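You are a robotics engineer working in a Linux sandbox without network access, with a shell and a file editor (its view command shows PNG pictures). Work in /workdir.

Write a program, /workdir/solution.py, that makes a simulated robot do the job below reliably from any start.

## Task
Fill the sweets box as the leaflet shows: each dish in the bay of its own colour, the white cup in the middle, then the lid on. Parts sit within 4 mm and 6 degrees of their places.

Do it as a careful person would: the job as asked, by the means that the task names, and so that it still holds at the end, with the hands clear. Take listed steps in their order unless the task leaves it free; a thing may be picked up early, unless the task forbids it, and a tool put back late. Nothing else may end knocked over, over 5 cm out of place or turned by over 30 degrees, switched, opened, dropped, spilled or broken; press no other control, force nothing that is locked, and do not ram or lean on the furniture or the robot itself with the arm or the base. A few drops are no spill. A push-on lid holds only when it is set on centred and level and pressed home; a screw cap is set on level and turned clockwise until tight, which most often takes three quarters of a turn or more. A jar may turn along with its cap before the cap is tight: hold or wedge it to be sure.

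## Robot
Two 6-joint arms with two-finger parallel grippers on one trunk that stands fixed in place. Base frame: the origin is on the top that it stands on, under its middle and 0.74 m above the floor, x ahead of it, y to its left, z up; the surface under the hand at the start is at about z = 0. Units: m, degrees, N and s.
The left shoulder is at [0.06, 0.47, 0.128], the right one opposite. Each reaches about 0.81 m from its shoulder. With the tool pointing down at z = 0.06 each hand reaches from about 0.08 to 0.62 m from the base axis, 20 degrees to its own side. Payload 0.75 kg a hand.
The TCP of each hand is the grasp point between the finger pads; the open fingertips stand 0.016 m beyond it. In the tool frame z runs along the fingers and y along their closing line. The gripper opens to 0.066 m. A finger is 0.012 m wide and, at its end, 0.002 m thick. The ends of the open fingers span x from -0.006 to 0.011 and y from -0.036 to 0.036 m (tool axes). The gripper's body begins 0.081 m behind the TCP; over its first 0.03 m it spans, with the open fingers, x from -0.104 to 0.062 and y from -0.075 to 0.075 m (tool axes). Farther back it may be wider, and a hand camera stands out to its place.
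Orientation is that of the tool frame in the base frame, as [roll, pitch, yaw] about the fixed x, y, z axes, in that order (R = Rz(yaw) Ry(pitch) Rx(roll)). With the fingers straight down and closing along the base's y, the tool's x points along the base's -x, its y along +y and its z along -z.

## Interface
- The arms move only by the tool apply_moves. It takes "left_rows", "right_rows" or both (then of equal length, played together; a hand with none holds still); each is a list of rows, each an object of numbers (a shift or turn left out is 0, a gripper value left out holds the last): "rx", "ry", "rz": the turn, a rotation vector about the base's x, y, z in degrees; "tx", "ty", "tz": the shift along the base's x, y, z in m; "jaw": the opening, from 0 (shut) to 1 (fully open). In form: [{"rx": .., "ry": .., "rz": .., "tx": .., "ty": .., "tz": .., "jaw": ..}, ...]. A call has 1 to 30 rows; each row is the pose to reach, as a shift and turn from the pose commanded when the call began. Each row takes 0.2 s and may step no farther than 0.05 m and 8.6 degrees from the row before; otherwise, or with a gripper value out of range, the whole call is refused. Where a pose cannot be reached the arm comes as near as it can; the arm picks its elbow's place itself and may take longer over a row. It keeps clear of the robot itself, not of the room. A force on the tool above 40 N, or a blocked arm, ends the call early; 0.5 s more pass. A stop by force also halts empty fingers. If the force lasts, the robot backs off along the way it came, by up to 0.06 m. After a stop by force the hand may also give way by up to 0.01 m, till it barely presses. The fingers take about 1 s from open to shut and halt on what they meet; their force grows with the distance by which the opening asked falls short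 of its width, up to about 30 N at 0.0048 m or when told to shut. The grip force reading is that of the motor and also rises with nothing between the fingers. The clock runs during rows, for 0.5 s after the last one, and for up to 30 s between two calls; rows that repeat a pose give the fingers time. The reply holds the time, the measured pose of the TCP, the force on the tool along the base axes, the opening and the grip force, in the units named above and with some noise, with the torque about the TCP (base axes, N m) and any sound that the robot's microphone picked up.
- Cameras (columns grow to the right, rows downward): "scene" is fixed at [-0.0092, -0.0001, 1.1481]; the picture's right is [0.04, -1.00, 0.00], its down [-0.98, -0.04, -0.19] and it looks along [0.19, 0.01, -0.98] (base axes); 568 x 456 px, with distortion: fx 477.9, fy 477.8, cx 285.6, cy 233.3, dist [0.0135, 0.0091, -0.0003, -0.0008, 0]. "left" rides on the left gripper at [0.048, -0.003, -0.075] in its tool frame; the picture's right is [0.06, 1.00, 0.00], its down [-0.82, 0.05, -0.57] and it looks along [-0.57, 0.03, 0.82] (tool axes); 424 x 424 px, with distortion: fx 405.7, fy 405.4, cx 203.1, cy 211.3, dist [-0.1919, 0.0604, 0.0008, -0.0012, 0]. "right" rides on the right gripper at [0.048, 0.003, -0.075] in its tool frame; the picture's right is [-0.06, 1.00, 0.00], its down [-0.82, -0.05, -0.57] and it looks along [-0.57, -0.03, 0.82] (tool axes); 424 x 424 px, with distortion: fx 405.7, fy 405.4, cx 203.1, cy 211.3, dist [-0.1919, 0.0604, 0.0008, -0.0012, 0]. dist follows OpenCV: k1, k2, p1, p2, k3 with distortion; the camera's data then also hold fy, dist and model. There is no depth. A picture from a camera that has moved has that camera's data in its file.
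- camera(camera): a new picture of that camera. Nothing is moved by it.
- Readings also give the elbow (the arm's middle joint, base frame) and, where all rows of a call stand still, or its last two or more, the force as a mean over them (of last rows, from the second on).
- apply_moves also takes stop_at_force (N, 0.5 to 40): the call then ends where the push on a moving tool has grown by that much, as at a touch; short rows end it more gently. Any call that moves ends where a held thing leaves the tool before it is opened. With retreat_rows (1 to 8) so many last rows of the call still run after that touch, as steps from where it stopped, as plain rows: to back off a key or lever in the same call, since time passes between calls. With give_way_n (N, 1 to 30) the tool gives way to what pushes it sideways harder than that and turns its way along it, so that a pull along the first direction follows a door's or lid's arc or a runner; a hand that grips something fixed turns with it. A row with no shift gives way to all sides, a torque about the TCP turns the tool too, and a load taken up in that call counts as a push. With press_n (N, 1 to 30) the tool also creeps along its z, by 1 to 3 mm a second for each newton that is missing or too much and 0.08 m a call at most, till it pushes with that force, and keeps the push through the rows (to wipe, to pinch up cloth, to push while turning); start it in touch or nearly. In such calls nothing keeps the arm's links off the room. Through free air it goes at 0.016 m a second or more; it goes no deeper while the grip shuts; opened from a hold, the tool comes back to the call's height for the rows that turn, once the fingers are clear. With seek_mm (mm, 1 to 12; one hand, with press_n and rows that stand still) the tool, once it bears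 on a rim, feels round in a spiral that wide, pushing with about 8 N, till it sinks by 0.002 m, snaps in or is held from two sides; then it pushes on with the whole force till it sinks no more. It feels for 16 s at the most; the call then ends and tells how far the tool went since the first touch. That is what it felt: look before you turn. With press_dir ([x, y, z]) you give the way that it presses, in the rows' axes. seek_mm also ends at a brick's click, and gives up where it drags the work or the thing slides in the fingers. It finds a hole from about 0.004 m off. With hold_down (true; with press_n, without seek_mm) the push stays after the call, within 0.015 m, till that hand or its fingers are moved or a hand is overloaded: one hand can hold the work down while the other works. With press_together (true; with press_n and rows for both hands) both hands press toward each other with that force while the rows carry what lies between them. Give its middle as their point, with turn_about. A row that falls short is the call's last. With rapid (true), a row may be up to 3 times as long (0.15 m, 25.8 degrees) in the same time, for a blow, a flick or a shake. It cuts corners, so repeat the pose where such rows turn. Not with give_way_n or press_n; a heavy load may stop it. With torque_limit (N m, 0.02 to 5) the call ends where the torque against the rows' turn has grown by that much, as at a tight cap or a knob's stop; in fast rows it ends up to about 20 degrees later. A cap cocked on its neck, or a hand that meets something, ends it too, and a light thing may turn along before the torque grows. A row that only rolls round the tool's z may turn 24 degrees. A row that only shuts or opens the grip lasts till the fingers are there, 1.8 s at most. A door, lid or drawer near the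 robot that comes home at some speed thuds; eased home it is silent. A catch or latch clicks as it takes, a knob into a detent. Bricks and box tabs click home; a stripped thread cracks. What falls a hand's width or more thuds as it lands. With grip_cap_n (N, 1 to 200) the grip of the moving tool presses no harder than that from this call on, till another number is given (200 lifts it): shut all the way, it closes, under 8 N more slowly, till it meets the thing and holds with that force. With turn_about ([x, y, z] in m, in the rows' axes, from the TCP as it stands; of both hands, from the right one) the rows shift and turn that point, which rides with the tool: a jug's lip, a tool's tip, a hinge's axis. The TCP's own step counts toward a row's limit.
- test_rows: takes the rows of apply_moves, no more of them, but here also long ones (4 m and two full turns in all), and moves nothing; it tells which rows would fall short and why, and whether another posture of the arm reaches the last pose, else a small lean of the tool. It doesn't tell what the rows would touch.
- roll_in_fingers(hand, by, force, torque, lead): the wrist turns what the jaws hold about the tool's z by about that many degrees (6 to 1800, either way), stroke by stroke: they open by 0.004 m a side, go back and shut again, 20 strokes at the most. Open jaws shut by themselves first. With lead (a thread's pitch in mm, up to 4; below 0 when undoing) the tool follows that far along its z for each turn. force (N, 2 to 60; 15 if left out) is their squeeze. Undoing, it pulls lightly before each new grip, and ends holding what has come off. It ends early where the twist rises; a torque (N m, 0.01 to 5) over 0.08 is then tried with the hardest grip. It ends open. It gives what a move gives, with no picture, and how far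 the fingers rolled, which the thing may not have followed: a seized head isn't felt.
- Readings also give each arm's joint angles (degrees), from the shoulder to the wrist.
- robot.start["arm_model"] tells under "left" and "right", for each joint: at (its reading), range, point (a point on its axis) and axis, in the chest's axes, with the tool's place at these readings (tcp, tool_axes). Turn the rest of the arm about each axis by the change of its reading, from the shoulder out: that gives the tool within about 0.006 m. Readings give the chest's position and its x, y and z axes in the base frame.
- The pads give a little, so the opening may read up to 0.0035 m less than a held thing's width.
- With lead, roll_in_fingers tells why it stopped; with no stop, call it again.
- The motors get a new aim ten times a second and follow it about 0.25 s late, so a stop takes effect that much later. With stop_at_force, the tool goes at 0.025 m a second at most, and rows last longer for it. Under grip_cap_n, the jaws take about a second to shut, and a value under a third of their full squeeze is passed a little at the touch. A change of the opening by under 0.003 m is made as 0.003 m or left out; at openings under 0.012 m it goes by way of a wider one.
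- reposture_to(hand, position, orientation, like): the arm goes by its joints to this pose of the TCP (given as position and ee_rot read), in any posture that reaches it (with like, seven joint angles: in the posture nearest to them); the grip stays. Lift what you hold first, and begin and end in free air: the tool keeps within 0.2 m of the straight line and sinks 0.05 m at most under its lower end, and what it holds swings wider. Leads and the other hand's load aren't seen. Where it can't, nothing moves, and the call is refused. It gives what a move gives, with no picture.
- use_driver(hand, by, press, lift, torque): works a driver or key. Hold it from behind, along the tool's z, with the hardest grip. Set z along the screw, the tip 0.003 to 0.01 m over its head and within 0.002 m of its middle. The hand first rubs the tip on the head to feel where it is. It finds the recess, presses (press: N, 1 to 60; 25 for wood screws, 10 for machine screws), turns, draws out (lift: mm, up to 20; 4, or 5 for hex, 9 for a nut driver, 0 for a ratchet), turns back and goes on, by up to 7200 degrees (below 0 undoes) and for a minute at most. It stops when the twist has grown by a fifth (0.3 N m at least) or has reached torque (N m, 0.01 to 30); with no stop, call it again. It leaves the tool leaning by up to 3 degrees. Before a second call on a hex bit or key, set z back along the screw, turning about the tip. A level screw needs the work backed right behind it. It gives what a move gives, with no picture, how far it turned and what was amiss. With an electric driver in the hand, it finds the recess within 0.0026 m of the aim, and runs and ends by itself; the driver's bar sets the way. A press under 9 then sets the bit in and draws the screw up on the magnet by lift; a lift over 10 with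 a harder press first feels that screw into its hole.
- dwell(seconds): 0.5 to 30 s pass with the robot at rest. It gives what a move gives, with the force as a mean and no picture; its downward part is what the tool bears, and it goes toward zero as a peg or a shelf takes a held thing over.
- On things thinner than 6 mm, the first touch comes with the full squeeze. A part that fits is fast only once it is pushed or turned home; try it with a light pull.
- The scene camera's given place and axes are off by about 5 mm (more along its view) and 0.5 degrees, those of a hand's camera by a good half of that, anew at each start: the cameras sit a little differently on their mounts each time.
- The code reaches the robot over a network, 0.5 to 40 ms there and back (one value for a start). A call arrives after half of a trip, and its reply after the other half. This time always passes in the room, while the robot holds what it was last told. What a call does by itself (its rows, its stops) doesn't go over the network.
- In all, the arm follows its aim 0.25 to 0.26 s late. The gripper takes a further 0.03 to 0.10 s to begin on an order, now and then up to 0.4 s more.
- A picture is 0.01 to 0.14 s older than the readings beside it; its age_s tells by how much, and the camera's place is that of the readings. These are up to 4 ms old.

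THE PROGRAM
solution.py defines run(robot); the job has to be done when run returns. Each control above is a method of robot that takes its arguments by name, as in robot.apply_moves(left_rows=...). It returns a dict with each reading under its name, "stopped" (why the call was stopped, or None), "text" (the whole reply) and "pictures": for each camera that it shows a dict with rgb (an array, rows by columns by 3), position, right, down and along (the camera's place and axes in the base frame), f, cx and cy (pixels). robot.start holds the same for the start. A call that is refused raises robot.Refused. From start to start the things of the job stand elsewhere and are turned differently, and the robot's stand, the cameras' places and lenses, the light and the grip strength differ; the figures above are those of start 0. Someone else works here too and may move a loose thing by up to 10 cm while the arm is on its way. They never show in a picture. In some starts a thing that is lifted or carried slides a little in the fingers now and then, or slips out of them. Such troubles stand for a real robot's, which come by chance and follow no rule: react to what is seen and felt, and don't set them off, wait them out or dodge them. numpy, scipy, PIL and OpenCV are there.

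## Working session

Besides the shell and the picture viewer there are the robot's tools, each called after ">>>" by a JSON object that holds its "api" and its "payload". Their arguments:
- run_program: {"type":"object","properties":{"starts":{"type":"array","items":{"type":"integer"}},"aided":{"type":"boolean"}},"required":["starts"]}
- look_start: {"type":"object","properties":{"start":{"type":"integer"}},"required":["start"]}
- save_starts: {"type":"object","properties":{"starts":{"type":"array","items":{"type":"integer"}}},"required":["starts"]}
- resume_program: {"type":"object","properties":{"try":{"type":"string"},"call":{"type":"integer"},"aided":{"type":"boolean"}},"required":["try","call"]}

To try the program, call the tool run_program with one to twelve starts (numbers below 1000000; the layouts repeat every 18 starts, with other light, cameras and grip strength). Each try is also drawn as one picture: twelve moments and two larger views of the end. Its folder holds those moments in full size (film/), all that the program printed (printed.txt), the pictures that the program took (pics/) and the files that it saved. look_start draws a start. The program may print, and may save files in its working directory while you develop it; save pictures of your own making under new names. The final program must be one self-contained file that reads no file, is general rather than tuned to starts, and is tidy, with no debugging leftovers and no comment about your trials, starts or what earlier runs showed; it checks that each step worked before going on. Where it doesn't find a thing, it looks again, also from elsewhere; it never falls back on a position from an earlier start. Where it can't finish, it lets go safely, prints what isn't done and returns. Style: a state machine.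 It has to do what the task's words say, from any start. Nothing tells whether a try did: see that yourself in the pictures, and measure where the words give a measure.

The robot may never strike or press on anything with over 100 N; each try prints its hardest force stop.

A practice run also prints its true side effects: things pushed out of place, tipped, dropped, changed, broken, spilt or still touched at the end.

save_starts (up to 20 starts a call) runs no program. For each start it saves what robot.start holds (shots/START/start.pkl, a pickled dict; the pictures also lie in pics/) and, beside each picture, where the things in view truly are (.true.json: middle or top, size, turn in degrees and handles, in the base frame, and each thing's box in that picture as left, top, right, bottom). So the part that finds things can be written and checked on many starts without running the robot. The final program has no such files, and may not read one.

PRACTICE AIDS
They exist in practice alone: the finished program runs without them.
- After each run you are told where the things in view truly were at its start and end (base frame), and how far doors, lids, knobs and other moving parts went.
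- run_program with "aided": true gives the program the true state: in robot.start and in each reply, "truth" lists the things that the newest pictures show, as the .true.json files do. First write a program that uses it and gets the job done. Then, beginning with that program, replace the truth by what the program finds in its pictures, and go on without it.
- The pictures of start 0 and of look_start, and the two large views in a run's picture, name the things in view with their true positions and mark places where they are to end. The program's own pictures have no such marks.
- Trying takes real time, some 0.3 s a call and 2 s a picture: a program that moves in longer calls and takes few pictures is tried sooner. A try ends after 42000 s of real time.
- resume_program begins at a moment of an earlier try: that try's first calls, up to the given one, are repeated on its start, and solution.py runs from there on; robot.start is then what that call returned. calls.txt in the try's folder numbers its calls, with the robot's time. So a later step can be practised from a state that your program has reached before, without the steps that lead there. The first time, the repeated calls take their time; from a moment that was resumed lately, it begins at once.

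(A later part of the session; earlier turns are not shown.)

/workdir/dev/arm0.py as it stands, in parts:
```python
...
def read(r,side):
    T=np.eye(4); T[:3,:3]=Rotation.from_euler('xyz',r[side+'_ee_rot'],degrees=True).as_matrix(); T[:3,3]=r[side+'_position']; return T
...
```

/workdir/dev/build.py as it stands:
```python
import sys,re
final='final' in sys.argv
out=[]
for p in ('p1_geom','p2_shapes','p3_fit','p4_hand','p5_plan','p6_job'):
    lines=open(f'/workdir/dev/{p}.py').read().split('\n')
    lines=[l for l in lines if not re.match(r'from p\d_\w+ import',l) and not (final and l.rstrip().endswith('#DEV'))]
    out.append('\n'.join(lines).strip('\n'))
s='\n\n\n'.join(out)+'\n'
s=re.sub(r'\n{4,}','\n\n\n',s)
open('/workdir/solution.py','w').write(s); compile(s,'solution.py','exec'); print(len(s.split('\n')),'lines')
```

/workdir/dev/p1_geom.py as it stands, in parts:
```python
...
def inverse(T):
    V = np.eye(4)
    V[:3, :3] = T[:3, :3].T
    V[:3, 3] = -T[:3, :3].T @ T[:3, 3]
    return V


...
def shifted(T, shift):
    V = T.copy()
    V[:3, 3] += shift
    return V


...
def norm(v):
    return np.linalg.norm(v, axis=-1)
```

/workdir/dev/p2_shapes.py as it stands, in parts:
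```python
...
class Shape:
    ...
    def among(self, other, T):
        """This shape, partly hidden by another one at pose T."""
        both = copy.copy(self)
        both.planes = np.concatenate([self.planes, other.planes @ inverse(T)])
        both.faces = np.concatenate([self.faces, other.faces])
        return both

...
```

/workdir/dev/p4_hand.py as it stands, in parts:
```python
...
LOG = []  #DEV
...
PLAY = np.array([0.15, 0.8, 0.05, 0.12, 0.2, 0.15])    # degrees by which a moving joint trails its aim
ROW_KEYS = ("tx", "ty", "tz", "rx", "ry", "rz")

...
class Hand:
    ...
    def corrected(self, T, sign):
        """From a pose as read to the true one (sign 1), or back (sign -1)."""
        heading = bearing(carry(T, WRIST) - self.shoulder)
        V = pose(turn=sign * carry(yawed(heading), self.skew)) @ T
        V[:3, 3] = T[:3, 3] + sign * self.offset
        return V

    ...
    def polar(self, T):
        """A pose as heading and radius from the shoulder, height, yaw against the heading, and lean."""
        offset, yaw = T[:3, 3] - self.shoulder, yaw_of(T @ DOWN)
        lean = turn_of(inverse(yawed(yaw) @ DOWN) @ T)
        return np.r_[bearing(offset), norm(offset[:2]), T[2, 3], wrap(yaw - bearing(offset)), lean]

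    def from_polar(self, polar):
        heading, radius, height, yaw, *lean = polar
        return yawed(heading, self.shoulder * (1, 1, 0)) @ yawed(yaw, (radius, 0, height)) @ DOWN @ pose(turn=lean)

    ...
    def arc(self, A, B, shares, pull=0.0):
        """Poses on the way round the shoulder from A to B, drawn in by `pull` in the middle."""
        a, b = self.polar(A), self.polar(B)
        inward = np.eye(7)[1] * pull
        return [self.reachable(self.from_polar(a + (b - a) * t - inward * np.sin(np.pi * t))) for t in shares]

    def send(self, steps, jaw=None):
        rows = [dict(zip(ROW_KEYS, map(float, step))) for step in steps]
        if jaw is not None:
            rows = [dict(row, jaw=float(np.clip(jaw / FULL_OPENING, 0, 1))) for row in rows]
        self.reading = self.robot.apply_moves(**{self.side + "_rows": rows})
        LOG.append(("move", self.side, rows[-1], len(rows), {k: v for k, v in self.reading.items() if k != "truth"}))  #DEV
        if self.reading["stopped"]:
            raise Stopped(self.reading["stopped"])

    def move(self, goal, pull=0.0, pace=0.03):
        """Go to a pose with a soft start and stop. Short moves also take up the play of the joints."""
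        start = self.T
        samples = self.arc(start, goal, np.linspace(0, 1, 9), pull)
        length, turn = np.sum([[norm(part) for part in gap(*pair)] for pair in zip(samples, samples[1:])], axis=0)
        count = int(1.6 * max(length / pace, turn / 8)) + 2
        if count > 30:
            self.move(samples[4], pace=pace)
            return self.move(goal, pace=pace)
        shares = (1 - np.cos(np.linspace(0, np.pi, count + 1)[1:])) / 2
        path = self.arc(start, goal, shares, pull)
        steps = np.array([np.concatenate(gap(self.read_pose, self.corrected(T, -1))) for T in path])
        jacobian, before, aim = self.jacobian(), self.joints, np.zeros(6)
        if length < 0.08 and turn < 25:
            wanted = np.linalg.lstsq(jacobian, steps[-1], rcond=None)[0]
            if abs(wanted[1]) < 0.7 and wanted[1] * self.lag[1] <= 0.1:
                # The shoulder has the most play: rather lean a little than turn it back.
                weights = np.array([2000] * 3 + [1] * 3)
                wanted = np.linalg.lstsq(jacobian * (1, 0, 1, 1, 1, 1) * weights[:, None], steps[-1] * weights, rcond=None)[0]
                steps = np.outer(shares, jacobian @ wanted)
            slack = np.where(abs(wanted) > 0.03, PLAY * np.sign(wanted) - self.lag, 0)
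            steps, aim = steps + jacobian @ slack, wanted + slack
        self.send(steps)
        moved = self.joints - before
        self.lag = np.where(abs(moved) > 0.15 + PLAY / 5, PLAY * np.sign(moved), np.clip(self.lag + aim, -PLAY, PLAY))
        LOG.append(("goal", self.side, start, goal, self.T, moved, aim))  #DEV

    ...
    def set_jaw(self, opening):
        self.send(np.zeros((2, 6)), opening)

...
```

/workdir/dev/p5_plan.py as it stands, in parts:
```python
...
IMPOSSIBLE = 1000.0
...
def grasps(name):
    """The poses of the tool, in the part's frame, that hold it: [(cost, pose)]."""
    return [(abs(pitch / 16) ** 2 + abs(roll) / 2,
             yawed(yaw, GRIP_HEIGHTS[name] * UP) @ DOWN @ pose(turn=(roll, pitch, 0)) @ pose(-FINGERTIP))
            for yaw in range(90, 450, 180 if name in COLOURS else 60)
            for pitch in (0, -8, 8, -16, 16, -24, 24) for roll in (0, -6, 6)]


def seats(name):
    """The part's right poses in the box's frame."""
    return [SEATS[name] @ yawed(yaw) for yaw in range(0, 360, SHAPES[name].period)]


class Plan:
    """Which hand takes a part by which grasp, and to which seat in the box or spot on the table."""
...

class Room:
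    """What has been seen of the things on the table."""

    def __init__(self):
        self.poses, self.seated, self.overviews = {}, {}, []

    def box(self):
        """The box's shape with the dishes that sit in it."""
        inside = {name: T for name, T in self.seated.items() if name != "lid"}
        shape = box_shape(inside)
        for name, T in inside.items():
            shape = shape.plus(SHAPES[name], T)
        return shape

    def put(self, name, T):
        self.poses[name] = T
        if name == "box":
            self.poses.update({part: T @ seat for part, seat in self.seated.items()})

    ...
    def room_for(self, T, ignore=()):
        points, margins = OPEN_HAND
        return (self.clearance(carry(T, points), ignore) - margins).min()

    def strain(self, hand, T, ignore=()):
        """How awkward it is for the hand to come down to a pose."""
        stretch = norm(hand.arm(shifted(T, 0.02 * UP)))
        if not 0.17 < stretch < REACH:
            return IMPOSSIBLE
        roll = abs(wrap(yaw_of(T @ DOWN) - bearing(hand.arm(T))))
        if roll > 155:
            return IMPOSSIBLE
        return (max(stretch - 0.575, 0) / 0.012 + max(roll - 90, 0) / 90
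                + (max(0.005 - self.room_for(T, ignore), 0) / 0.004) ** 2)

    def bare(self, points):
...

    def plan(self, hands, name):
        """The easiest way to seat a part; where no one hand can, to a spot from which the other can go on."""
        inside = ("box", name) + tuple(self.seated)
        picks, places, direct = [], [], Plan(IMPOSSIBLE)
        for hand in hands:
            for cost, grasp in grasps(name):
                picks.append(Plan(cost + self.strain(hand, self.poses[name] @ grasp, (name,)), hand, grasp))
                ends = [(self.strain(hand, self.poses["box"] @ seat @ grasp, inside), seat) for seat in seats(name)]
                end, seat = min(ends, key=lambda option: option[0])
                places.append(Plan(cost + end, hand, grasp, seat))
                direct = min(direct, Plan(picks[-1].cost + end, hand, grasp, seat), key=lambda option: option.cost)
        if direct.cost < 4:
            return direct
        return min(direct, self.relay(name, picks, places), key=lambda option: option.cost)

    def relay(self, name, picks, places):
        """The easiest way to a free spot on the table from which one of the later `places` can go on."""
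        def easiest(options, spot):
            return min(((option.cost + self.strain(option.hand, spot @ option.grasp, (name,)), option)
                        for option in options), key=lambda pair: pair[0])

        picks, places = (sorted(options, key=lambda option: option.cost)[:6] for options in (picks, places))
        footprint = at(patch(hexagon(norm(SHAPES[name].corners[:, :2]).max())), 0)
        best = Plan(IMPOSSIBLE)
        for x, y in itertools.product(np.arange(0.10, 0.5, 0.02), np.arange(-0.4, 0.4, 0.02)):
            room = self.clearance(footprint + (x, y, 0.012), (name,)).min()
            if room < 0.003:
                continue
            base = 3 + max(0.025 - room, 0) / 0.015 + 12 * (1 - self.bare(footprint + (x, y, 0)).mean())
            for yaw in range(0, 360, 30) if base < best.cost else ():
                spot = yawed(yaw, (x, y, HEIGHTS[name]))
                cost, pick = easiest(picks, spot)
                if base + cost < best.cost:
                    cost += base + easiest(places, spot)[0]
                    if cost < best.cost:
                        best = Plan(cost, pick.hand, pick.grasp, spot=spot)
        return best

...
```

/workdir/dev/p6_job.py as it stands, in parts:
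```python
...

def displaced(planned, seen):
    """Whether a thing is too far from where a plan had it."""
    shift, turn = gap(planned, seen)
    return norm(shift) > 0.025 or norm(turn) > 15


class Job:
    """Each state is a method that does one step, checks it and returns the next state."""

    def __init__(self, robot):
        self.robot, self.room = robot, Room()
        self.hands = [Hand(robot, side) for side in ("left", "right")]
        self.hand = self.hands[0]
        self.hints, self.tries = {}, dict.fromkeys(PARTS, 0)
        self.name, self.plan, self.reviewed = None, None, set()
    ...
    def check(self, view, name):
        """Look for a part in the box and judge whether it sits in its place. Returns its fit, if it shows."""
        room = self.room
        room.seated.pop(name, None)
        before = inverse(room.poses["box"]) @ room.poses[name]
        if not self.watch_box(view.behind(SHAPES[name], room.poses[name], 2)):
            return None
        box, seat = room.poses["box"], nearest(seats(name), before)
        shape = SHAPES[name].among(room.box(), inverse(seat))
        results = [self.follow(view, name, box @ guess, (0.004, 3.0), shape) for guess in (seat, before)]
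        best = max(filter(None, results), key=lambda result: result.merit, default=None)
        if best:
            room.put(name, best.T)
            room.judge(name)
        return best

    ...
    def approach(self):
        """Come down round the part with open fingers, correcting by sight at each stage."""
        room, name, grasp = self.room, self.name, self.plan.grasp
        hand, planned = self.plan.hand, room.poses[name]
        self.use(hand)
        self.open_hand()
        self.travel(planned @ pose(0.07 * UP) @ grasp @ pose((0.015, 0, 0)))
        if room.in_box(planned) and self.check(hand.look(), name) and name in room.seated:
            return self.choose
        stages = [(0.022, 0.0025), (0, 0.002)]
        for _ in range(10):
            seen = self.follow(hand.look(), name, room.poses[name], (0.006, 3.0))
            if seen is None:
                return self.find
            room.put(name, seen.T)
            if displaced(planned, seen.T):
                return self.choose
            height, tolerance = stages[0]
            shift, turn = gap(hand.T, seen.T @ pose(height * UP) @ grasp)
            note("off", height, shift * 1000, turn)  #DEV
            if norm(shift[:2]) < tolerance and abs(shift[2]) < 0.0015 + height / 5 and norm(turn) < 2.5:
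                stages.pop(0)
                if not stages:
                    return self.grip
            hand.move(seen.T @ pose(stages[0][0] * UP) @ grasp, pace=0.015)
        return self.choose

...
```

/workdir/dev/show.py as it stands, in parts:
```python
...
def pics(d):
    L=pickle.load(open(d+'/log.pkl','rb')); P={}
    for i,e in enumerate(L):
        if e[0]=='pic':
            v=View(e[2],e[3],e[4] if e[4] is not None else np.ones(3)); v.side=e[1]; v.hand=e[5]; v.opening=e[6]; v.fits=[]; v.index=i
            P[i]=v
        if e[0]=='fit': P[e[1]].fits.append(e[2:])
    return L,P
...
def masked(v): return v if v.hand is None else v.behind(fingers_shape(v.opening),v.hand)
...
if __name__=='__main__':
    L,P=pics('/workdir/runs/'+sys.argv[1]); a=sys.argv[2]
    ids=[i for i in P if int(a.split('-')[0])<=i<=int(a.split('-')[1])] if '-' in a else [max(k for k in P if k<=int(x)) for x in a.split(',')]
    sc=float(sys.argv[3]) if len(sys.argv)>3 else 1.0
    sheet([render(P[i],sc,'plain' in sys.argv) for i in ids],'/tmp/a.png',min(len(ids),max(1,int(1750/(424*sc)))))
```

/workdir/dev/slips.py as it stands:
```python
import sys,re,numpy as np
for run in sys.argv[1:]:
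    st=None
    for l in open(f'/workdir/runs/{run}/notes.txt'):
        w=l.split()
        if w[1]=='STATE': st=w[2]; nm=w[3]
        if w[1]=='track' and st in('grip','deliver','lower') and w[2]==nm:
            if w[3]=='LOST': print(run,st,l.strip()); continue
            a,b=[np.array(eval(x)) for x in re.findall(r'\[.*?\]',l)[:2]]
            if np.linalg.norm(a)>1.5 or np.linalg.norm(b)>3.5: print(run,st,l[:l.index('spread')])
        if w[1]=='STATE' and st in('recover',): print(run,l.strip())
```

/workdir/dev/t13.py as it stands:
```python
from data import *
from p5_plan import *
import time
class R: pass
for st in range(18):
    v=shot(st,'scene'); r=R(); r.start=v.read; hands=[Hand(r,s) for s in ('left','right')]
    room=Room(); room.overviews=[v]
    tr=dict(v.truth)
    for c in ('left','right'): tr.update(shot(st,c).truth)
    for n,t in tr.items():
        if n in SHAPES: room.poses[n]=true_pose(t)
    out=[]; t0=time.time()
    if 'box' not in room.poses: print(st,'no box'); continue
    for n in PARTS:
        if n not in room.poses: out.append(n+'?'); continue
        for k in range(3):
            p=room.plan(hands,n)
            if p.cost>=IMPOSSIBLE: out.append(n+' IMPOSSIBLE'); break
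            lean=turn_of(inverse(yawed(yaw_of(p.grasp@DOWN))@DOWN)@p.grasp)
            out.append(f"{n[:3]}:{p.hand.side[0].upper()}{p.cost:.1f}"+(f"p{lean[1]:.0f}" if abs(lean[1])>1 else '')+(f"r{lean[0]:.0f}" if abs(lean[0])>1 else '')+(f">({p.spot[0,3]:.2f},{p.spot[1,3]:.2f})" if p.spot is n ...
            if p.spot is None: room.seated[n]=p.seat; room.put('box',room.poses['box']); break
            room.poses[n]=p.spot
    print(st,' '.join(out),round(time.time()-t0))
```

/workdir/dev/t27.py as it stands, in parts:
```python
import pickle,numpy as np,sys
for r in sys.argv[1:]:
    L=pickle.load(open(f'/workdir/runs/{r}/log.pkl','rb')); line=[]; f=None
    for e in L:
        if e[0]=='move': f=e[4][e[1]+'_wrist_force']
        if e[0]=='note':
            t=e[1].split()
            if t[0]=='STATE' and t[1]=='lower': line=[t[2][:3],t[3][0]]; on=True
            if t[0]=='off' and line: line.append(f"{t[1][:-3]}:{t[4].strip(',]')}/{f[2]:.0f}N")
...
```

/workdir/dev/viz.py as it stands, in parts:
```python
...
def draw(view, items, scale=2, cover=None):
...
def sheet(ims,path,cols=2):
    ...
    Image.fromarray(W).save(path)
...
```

```bash
cd /workdir/dev; python - <<'E'
s=open('p4_hand.py').read()
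s=s.replace('''ROW_KEYS = (''','''CRAMPED = 0.25                            # this near to its shoulder, the hand may meet the arm's own foot
ROW_KEYS = (''')
i=s.index('    def send(self'); j=s.index('        LOG.append(("move"')
s=s[:i]+'''    def steps(self, path):
        return np.array([np.concatenate(gap(self.read_pose, self.corrected(T, -1))) for T in path])

    def rows(self, steps, **jaw):
        return {self.side + "_rows": [dict(zip(ROW_KEYS, map(float, step)), **jaw) for step in steps]}

    def gets_to(self, T):
        """Whether the hand can come down to a pose without meeting the robot's own body."""
        if self.polar(T)[1] > CRAMPED:
            return True
        path = self.arc(self.T, shifted(T, 0.12 * UP), (0.25, 0.5, 0.75, 1))
        path.append(self.from_polar(self.polar(T) - (0, 0.006, 0.004, 0, 0, 0, 0)))
        return "fall short" not in self.robot.test_rows(**self.rows(self.steps(path)))["text"]

    def send(self, steps, **jaw):
        self.reading = self.robot.apply_moves(**self.rows(steps, **jaw))
'''+s[j:]
s=s.replace('LOG.append(("move", self.side, rows[-1], len(rows),','LOG.append(("move", self.side, self.rows(steps, **jaw)[self.side + "_rows"][-1], len(steps),')
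s=s.replace('''        path = self.arc(start, goal, shares, pull)
        steps = np.array([np.concatenate(gap(self.read_pose, self.corrected(T, -1))) for T in path])
''','''        steps = self.steps(self.arc(start, goal, shares, pull))
''')
s=s.replace('self.send(np.zeros((2, 6)), opening)','self.send(np.zeros((2, 6)), jaw=opening / FULL_OPENING)')
open('p4_hand.py','w').write(s)

s=open('p5_plan.py').read()
s=s.replace('''        self.poses, self.seated, self.overviews = {}, {}, []
''','''        self.poses, self.seated, self.overviews = {}, {}, []
        self.tried = []    # poses at which a hand has already gone for a part
''')
s=s.replace('''        return (max(stretch - 0.575, 0) / 0.012 + max(roll - 90, 0) / 90
                + (max(0.005 - self.room_for(T, ignore), 0) / 0.004) ** 2)
''','''        cramp = CRAMPED - 0.09 + min(roll, 70) / 1000 - norm((T[:3, 3] - hand.shoulder)[:2])
        return (max(stretch - 0.575, 0) / 0.012 + max(cramp, 0) / 0.03 + max(roll - 90, 0) / 90
                + (max(0.005 - self.room_for(T, ignore), 0) / 0.004) ** 2)
''')
i=s.index('    def plan(self, hands, name):'); j=s.index('        footprint = at(')
s=s[:i]+'''    def plan(self, hands, name):
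        """The easiest way to seat a part; where no one hand can, to a spot from which the other can go on."""
        def easiest(options, count, picking=True):
            options = sorted((option for option in options if option.cost < IMPOSSIBLE), key=cost_of)
            return list(itertools.islice((option for option in options
                                          if not picking or option.hand.gets_to(self.poses[name] @ option.grasp)), count))

        inside = ("box", name) + tuple(self.seated)
        picks, places, wholes = [], [], []
        for hand, (cost, grasp) in itertools.product(hands, grasps(name)):
            T = self.poses[name] @ grasp
            start = self.strain(hand, T, (name,)) + 2 * sum(not displaced(T, tried) for tried in self.tried)
            end, seat = min(((self.strain(hand, self.poses["box"] @ seat @ grasp, inside), seat) for seat in seats(name)),
                            key=lambda pair: pair[0])
            picks.append(Plan(cost + start, hand, grasp))
            places.append(Plan(cost + end, hand, grasp, seat))
            wholes.append(Plan(cost + start + end, hand, grasp, seat))
        direct = easiest(wholes, 1)
        if direct and direct[0].cost < 4:
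            return direct[0]
        return min(direct + [self.relay(name, easiest(picks, 6), easiest(places, 6, False))], key=cost_of)

    def relay(self, name, picks, places):
        """The easiest way to a free spot on the table from which one of the later `places` can go on."""
        def easiest(options, spot):
            return min(((option.cost + self.strain(option.hand, spot @ option.grasp, (name,)), option)
                        for option in options), key=lambda pair: pair[0], default=(IMPOSSIBLE, None))

'''+s[j:]
s=s.replace('''class Room:
''','''def cost_of(plan):
    return plan.cost


def displaced(planned, seen):
    """Whether two poses are too far apart for one plan to serve for both."""
    shift, turn = gap(planned, seen)
    return norm(shift) > 0.025 or norm(turn) > 15


class Room:
''')
open('p5_plan.py','w').write(s)

s=open('p6_job.py').read()
i=s.index('def displaced'); j=s.index('class Job:'); s=s[:i]+s[j:]
s=s.replace('shape = SHAPES[name].among(room.box(), inverse(seat))','shape = SHAPES[name] if name == "lid" else SHAPES[name].among(room.box(), inverse(seat))')
s=s.replace('''        stages = [(0.022, 0.0025), (0, 0.002)]
''','''        room.tried.append(planned @ grasp)
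        stages = [(0.022, 0.0025), (0, 0.002)]
''')
open('p6_job.py','w').write(s)
E
python build.py; sed -i 's/^class R: pass/class R:\n    def test_rows(self,**k): return {"text":""}/' t13.py; python t13.py
cat > t30.py <<'E'
from show import *
ims=[]
for run in sys.argv[1:]:
    L,P=pics('/workdir/runs/'+run); v=P[max(P)]
    job=Job.__new__(Job); job.room=Room(); job.hold=None; job.name='lid'
    fits=[e for e in L if e[0]=='fit']; b=[e for e in fits if e[2]=='box'][-2]; l=[e for e in fits if e[2]=='lid'][-1]
    job.room.seated=b[4]; job.room.put('box',b[3]); job.room.put('lid',l[3]); LOG.clear()
    job.check(masked(v),'lid'); print([e[1] for e in LOG if e[0]=='note'],'lid' in job.room.seated)
    ims.append(draw(masked(v),[(job.room.box(),job.room.poses['box']),(SHAPES['lid'],job.room.poses['lid'])],1.3))
sheet(ims,'/tmp/a.png',3)
E
python t30.py 010_start0 010_start1 010_start3
```

```text
1476 lines
0 red:L1.0p-16 blu:L0.0 gre:L0.0 pur:L3.0>(0.12,-0.08) pur:R0.0 yel:L1.1p-16 pin:L3.0>(0.12,-0.08) pin:R0.0 whi:R0.0 lid:R0.0 2
1 red:L1.4p-16 blu:L0.2 gre:L0.1 pur:L0.2p-8 yel:L2.7p24 pin:L3.0>(0.12,-0.08) pin:R0.0 whi:R0.4p-8 lid:R0.0 1
2 red:R2.0p-16 blu:L0.7p-8 gre:L0.0 pur:L0.5p-8 yel:L2.3p-24 pin:R0.9p-8 white? lid:R0.0 0
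3 red:L2.8p24 blu:L0.2p-8 gre:L0.0 pur:L0.8p-8 yel:L2.8p24 pin:R0.0 whi:R0.0 lid:R0.0 1
4 red:R0.0 blu:L0.5p-8 gre:L0.2p-8 pur:L3.2>(0.12,-0.08) pur:R0.0 yel:L2.7p24 pin:L3.0>(0.10,-0.08) pin:R0.0 whi:R0.0 lid:R0.0 2
5 red:L0.2p-8 blu:L0.0 gre:R1.4p8 pur:L0.6 yel:L1.7p16 pin:L3.0>(0.12,0.06) pin:R0.0 whi:R0.5 lid:R0.0 1
6 red:L2.5p16 blu:L0.9p8 gre:L0.1 pur:L0.2p-8 yel:L3.1p24 pin:R3.0p24 whi:R0.0 lid:R0.0 1
7 red:L2.2p-24 blu:L0.5p-8 gre:R1.7p8 pur:L0.9p8 yel:L2.1p-16 pin:L3.0>(0.10,-0.08) pin:R0.0 whi:R0.0 lid:R0.0 1
8 red:L2.8p24 blu:R0.0 gre:L0.0 pur:L0.2p-8 yel:L3.0p-24 pin:R3.1>(0.10,-0.10) pin:R0.1 whi:R0.0 lid:R0.0 2
9 red:L0.2p-8 blu:L0.4 gre:R0.6p-8 pur:L0.2 yel:L0.9p-8 pin:L5.2>(0.12,0.08) pin:R0.0 whi:R0.0 lid:R0.0 2
10 red:L3.1p24 blu:L1.1p-8 gre:L0.0 pur:L0.2p-8 yel:L2.9p-24 pin:R0.6 whi:R0.0 lid:R0.0 1
11 red:L3.6p-24 blu:L0.8p-8 gre:L0.0 pur:L0.5p-8 yel:L2.5p-24 pin:R1.7p16 whi:R0.0 lid:R0.0 1
12 red:L2.9p24 blu:L0.5p-8 gre:L0.3 pur:L1.0p-16 yel:L3.0>(0.12,-0.08) yel:R0.0 pin:R4.0r6 whi:R0.0 lid:R0.0 1
13 red:L0.0 blu:L1.4 gre:L0.0 pur:L0.0 yel:L0.0 pin:L1.1 whi:R0.2p-8 lid:R0.2p-8 1
14 red:L0.3 blu:L0.0 gre:L0.0 pur:L1.0p8 yel:L0.0 pin:L2.0 whi:R1.0p-16 lid:R0.2p-8 1
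15 red:L0.7 blu:L0.6 gre:L0.0 pur:L3.1>(0.10,0.10) pur:L0.1 yel:L0.3p-8 pin:L2.1p-8 whi:R0.0 lid:R0.0 1
16 red:L2.9p-24 blu:L0.2p-8 gre:L0.0 pur:R0.7 yel:L3.1p-24 pin:L3.0>(0.10,-0.08) pin:R0.0 whi:R0.0 lid:R0.0 1
17 red:L2.1p-16 blu:L0.2p-8 gre:L0.0 pur:L0.2p-8 yel:L2.8p24 pin:R2.5p-24 whi:R0.0 lid:R0.0 1
['track box 0.91 795 moved [0.4, 0.8, -0.4] [0.4, -0.1, 0.5]', 'track lid 0.98 169 moved [0.5, 0.9, 1.7] [0.2, 0.1, -0.1]', 'track lid 0.98 169 moved [0.1, 0.5, -0.1] [-0.0, 0.1, 0.0]', 'SEAT lid [0.5, 0.9, 1.7] [0.2, 0.1, -0.1]'] True
['track box 0.95 785 moved [0.4, 1.6, -0.4] [0.4, -0.3, -0.4]', 'track lid 0.98 168 moved [0.3, 1.0, 2.2] [0.3, 0.0, -0.3]', 'track lid 0.98 168 moved [0.4, 0.6, -0.5] [-0.0, -0.3, -0.1]', 'SEAT lid [0.3, 1.0, 2.2] [0.3, 0.0, -0.3]'] True
['track box 0.91 787 moved [1.0, 0.6, -0.3] [0.7, -0.7, -0.9]', 'track lid 0.97 150 moved [0.3, -0.3, 1.7] [0.2, -0.0, -0.2]', 'track lid 0.97 150 moved [0.1, 0.2, 0.4] [-0.3, 0.1, 0.0]', 'SEAT lid [0.4, -0.3, 1.7] [0.2, 0.0, -0.2]'] True
```

View /tmp/a.png

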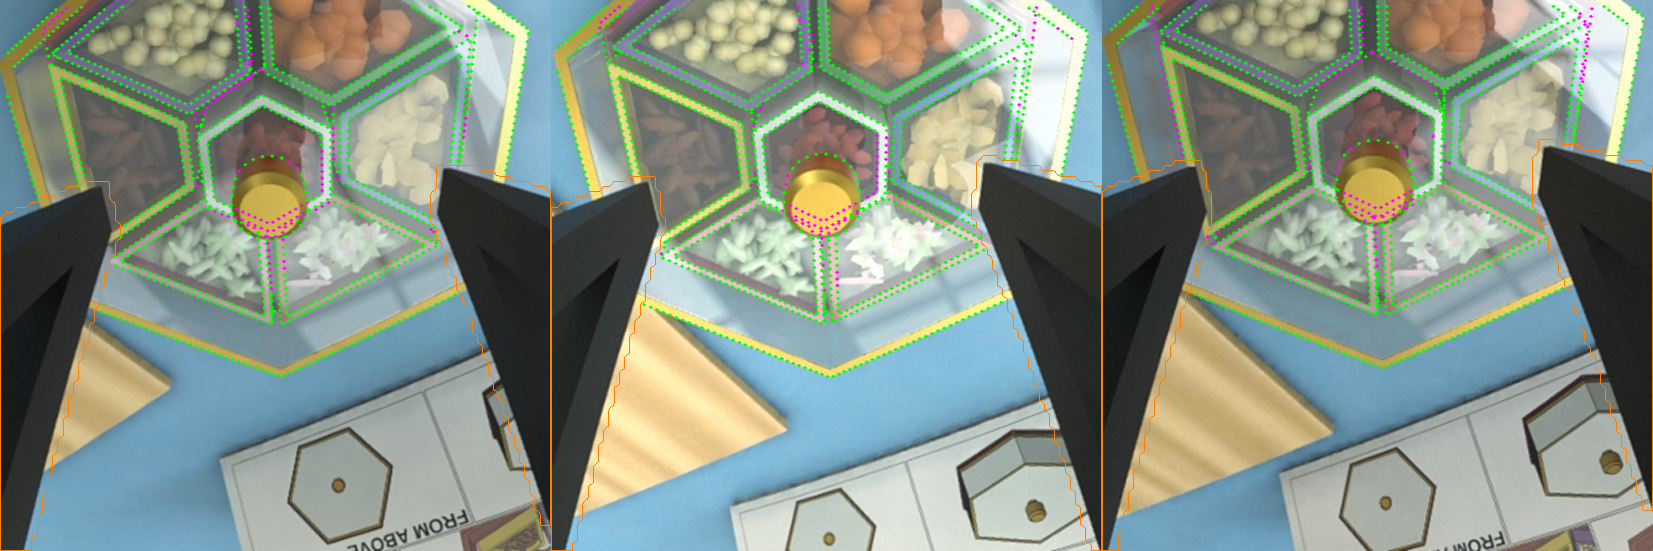

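```bash
cd /workdir/dev; cat > summ.py <<'E'
import sys,glob,pickle,re,numpy as np
def notes(d): return [l.split(' ',1) for l in open(d+'/notes.txt').read().split('\n')]
for d in sorted(glob.glob('/workdir/runs/'+sys.argv[1]+'_*'),key=lambda d:int(d.split('start')[1])):
    N=notes(d); out=[]; seats=[]; low=[]
    for i,t in N:
        w=t.split()
        if w[0]=='STATE' and w[1] in('find','recover','find_box','put_aside'): out.append(f"{i}:{w[1]}:{w[2]}")
        if w[0]=='STOP': out.append(f"{i}:STOP[{t[5:60]}]")
        if w[0]=='track' and w[2]=='LOST': out.append(f"{i}:LOST:{w[1]}")
        elif w[0]=='track' and float(w[2])<0.8: out.append(f"{i}:weak:{w[1]}:{w[2]}")
        if w[0]=='leaflet' and float(w[1])<0.8: out.append('leaflet '+w[1])
        if w[0]=='mount' and float(w[2])<0.9: out.append('mount '+w[2])
        if w[0]=='plan' and 'seat' not in t: out.append(f"{i}:relay:{w[1]}")
        if w[0]=='SEAT': seats.append([float(x) for x in re.findall(r'-?[\d.]+',t)])
    S=np.array(seats) if seats else np.zeros((1,6))
    print(d.split('/')[-1],open(d+'/printed.txt').read().strip().split('\n')[-1],'| seat xy %.1f z %.1f..%.1f (%.1f) tilt %.1f yaw %.1f |'%(np.hypot(S[:,0],S[:,1]).max(),S[:,2].min(),S[:,2].max(),np.median(S[:,2]),np.hypot(S[:,3],S[:,4]).max(),abs(S[:,5]).max()),' '.join(out)[:1500])
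E
python summ.py 010; grep SEAT ../runs/010_start0/notes.txt; python t27.py 010_start0 010_start3; python slips.py 010_start2
```

```text
010_start0 tries [1, 1, 1, 1, 1, 2, 1, 1] t 481.5 | seat xy 1.7 z -0.4..0.7 (0.2) tilt 0.7 yaw 0.4 | 750:relay:pink 824:find:pink 1100:weak:box:0.75
010_start1 tries [1, 1, 1, 1, 1, 2, 1, 1] t 491.7 | seat xy 1.1 z -0.5..0.7 (0.5) tilt 0.6 yaw 0.4 | 705:relay:pink 785:find:pink 1212:weak:box:0.79
010_start2 tries [2, 1, 1, 1, 1, 1, 9, 0] t 624.8 | seat xy 1.9 z -0.5..0.6 (0.1) tilt 0.5 yaw 0.2 | mount 0.58
010_start3 tries [1, 1, 1, 1, 1, 1, 1, 1] t 493.5 | seat xy 1.3 z -0.4..0.7 (0.2) tilt 0.5 yaw 1.0 | 
241 SEAT red [0.3, 0.7, 0.2] [0.1, 0.2, 0.4]
365 SEAT blue [0.0, 0.7, -0.0] [-0.5, 0.4, 0.4]
492 SEAT green [0.1, -0.8, -0.2] [-0.2, -0.3, 0.1]
613 SEAT purple [0.9, -0.5, 0.7] [-0.7, 0.1, -0.0]
748 SEAT yellow [-1.4, -0.2, -0.0] [0.3, -0.1, 0.1]
943 SEAT pink [0.3, -0.0, 0.5] [-0.1, -0.0, 0.2]
959 SEAT red [-0.1, 0.1, 0.3] [0.1, 0.2, 0.4]
966 SEAT blue [-0.1, 0.3, 0.0] [0.0, 0.3, 0.4]
973 SEAT green [-0.1, -0.8, -0.2] [-0.1, -0.1, 0.0]
980 SEAT purple [0.6, -0.7, 0.6] [0.2, -0.1, 0.0]
987 SEAT yellow [-1.5, -0.3, -0.1] [-0.1, -0.0, -0.1]
994 SEAT pink [0.1, -0.3, 0.4] [-0.0, 0.2, 0.1]
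1106 SEAT white [0.8, -0.5, 0.4] [0.3, 0.1, -0.0]
1120 SEAT red [0.1, -1.1, -0.2] [0.1, 0.1, -0.0]
1127 SEAT blue [-0.2, 0.2, 0.2] [0.2, 0.3, 0.4]
1134 SEAT green [-0.2, -1.0, -0.0] [0.1, 0.1, 0.1]
1141 SEAT purple [-0.7, -1.5, 0.5] [0.2, -0.1, 0.1]
1148 SEAT yellow [-1.4, -0.4, -0.4] [0.1, -0.0, -0.1]
1155 SEAT pink [0.1, -0.4, 0.3] [0.0, 0.2, 0.1]
1162 SEAT white [0.7, -0.5, 0.4] [0.4, -0.0, 0.1]
red l 38:-1.6/-1N 21:-3.1/-1N 9:0.7/2N 9:4.4/-2N 1:0.5/-2N 1:-0.1/-4N d-1.0/-2N d0.1/-1N d0.0/0N d0.3/4N d0.1/5N
blu l 38:-3.6/4N 38:-0.1/4N 21:1.4/4N 21:1.6/-1N 9:-3.1/4N 1:1.2/3N d0.0/7N d-0.2/14N
gre l 38:-2.8/4N 38:1.5/2N 21:-1.8/4N 9:0.3/5N 9:2.1/0N 1:-2.9/5N d-4.3/6N d0.0/10N d-0.1/15N
pur l 38:-1.4/3N 21:-0.3/4N 9:0.7/3N 1:-1.2/4N d-1.1/6N d-0.2/13N d0.0/15N
yel l 38:2.2/-2N 21:-1.5/-1N 21:0.5/1N 21:1.5/-2N 9:-1.6/2N 9:-0.4/2N 1:-2.1/4N d-2.7/3N d-0.4/6N d0.0/12N
pin l 14:-1.4/3N d-2.2/3N d-2.5/3N d-4.4/3N d-1.6/3N d-2.4/7N d-0.5/9N d-0.2/14N
pin r 38:1.6/3N 21:-1.5/4N 9:-0.3/3N 1:0.3/6N d-0.3/12N d0.0/16N
whi r 38:-2.5/3N 38:1.7/1N 21:-2.1/2N 9:-0.8/4N 1:0.1/8N d0.0/10N d-0.1/14N
lid r 38:3.3/-0N 21:-4.2/3N 21:1.2/1N 9:-0.8/3N 1:-0.8/2N d-0.4/6N d0.0/12N d-0.1/17N
red l 38:0.4/-1N 21:-1.9/-2N 9:-1.0/-2N 1:0.9/-1N d0.1/-1N d0.1/1N d0.2/2N d0.0/3N
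blu l 38:-4.2/4N 38:2.1/-1N 21:-0.5/3N 21:4.7/-2N 21:0.1/-3N 21:-2.2/-1N 9:-1.3/3N 9:0.4/-1N 9:0.5/-2N 1:-6.6/13N 1:-6.4/11N 1:1.0/14N d0.0/18N d-0.1/19N
gre l 38:-1.6/0N 21:1.8/-2N 21:1.5/-4N 21:0.9/-6N 9:-1.9/-1N 1:-6.9/9N 1:-6.8/12N 1:-6.7/17N 1:-6.5/23N d-0.9/25N d-8.8/22N
pur l 38:1.0/-0N 21:-0.9/-2N 21:-3.1/-1N 9:-0.7/4N 1:0.8/1N d-0.4/6N d-0.1/12N d0.2/14N
yel l 38:0.6/-2N 21:-0.2/-4N 21:-0.7/-2N 21:-0.7/-1N 21:1.0/-1N 9:-4.4/2N 9:0.1/2N 1:-1.1/2N d-1.3/5N d-0.4/8N d0.0/11N d0.0/12N d0.1/15N
pin r 38:8.9/4N 38:2.0/-4N 21:-4.2/-1N 21:3.0/1N 21:4.0/-2N 21:2.4/-1N 9:-5.7/4N 9:1.6/2N 1:-2.8/4N d-2.6/6N d-0.6/10N d-0.1/14N
whi r 38:-0.7/3N 21:-1.1/4N 9:0.5/4N 1:0.6/8N d0.0/8N d-0.2/12N d0.0/16N
lid r 38:-0.2/3N 21:-0.3/2N 21:1.5/0N 9:-1.6/2N 1:-0.3/9N d0.0/12N d0.0/14NTraceback (most recent call last):
  File "/workdir/dev/slips.py", line 10, in <module>
    if np.linalg.norm(a)>1.5 or np.linalg.norm(b)>3.5: print(run,st,l[:l.index('spread')])
                                                                       ~~~~~~~^^^^^^^^^^
ValueError: substring not found
```

```bash
cd /workdir/dev; awk '/STATE lower (blue|green)/{f=1} /STATE inspect/{f=0} f' ../runs/010_start3/notes.txt | cut -c1-120 | grep -v "track blue\|track green"; sed -i "s/l\[:l.index('spread')\]/l.strip()/" slips.py; python slips.py 010_start2; grep -n mount ../runs/010_start2/notes.txt
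```

```text
257 STATE lower blue left 149.10
263 track box 1.00 76 moved [-0.1, -0.1, -0.3] [-0.0, 0.0, 0.1]
265 off 38.00 [-2.3, 1.0, -4.2] [0.6, 0.7, 0.1]
271 track box 1.00 106 moved [0.2, 0.0, 0.3] [-0.0, 0.0, 0.2]
273 off 38.00 [0.8, -2.3, 2.1] [-0.5, -0.3, 0.3]
279 track box 0.96 98 moved [-0.1, -0.2, -0.2] [0.0, 0.0, 0.0]
281 off 21.00 [-0.4, 1.7, -0.5] [0.3, -0.2, -0.1]
287 track box 0.87 117 moved [-0.4, 0.1, 0.9] [0.1, 0.1, 0.3]
289 off 21.00 [0.3, -1.7, 4.7] [-0.4, -0.4, 0.1]
295 track box 0.98 118 moved [0.6, 0.3, -0.5] [0.0, 0.1, -0.2]
297 off 21.00 [0.6, -1.2, 0.1] [-0.4, -0.2, -0.0]
303 track box 0.94 91 moved [-0.3, 0.1, -0.3] [-0.0, 0.0, -0.0]
305 off 21.00 [-0.2, 1.5, -2.2] [0.2, 0.1, -0.0]
311 track box 0.90 117 moved [-0.5, -0.3, 0.9] [0.0, 0.0, 0.2]
313 off 9.00 [-1.5, 1.5, -1.3] [0.4, 0.4, 0.2]
319 track box 0.97 149 moved [0.7, -0.1, -0.6] [-0.0, 0.0, -0.2]
321 off 9.00 [1.0, -1.4, 0.4] [-0.2, -0.1, -0.2]
327 track box 0.94 133 moved [-0.1, 0.2, 0.1] [0.2, 0.1, 0.5]
329 off 9.00 [-0.9, 0.5, 0.5] [0.2, 0.1, 0.3]
335 track box 0.92 125 moved [-0.3, -0.0, 0.5] [-0.2, -0.1, -0.6]
337 off 1.00 [-1.2, 1.5, -6.6] [0.4, 0.4, -0.2]
343 track box 0.92 126 moved [0.1, -0.3, 0.0] [-0.1, 0.0, -0.1]
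345 off 1.00 [-1.0, 1.3, -6.4] [0.4, 0.6, -0.3]
351 track box 1.00 218 moved [0.1, -0.3, -0.5] [-0.2, -0.2, -0.2]
353 off 1.00 [0.8, -1.1, 1.0] [-0.2, 0.0, -0.4]
354 STATE set_down blue left 164.80
357 down [0.1, -0.1, 0.0] [3.9, -6.2, 17.7]
360 down [0.1, -0.2, -0.1] [1.5, -4.9, 18.8]
433 STATE lower green left 209.70
439 track box 0.96 148 moved [0.2, 0.0, 0.0] [-0.0, 0.0, 0.0]
441 off 38.00 [-1.1, 2.2, -1.6] [0.3, -0.2, 0.0]
447 track box 0.99 174 moved [-0.1, 0.3, 0.4] [0.0, -0.1, 0.0]
449 off 21.00 [0.6, -1.5, 1.8] [-0.0, 0.2, 0.2]
455 track box 0.97 173 moved [0.1, -0.0, 0.1] [0.0, -0.1, 0.1]
457 off 21.00 [1.0, -1.1, 1.5] [0.2, -0.1, 0.0]
463 track box 0.99 180 moved [0.1, 0.0, 0.1] [-0.0, -0.0, -0.0]
465 off 21.00 [0.4, 0.1, 0.9] [0.3, 0.6, 0.1]
471 track box 0.98 187 moved [-0.1, -0.2, -0.5] [-0.1, -0.0, -0.0]
473 off 9.00 [-0.0, 0.4, -1.9] [0.2, 0.0, 0.1]
479 track box 1.00 203 moved [-0.0, 0.0, -0.0] [-0.0, 0.0, 0.1]
481 off 1.00 [-0.9, 1.0, -6.9] [0.4, 0.3, -0.5]
487 track box 0.98 200 moved [0.0, -0.1, -0.0] [-0.0, -0.1, -0.0]
489 off 1.00 [-0.7, 0.9, -6.8] [0.5, 0.5, -0.4]
495 track box 0.99 200 moved [0.0, -0.0, 0.1] [-0.0, -0.0, -0.0]
497 off 1.00 [-0.6, 0.9, -6.7] [0.4, 0.5, -0.4]
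503 track box 0.99 199 moved [-0.0, -0.2, -0.0] [0.0, -0.0, -0.1]
505 off 1.00 [-0.3, 0.9, -6.5] [0.6, 0.5, -0.3]
506 STATE set_down green left 222.80
509 down [0.0, 0.2, -0.9] [-6.0, 10.7, 25.4]
512 down [-0.1, -0.2, -8.8] [2.5, -3.6, 22.3]
010_start2 lower 246 track red 0.87 279 moved [-1.8, 4.2, -3.9] [0.8, 0.4, 0.3]
010_start2 lower 254 track red 0.91 295 moved [1.8, -4.0, 3.9] [-0.4, -0.3, -0.1]
010_start2 deliver 361 track blue 0.95 293 moved [-0.1, 0.3, -2.5] [0.2, 0.7, 0.2]
010_start2 deliver 642 track purple 0.95 277 moved [-0.0, -0.1, -4.9] [-0.2, -0.1, -0.3]
010_start2 deliver 777 track yellow 0.98 285 moved [0.1, -0.2, -5.5] [0.8, 0.8, 0.5]
2:2 mount left 0.58 98 [1.3, -0.8, -9.6]
3:6 mount left 1.00 141 [-2.5, -4.8, 2.4]
4:8 mount right 1.00 153 [-4.0, 2.0, 5.7]
```

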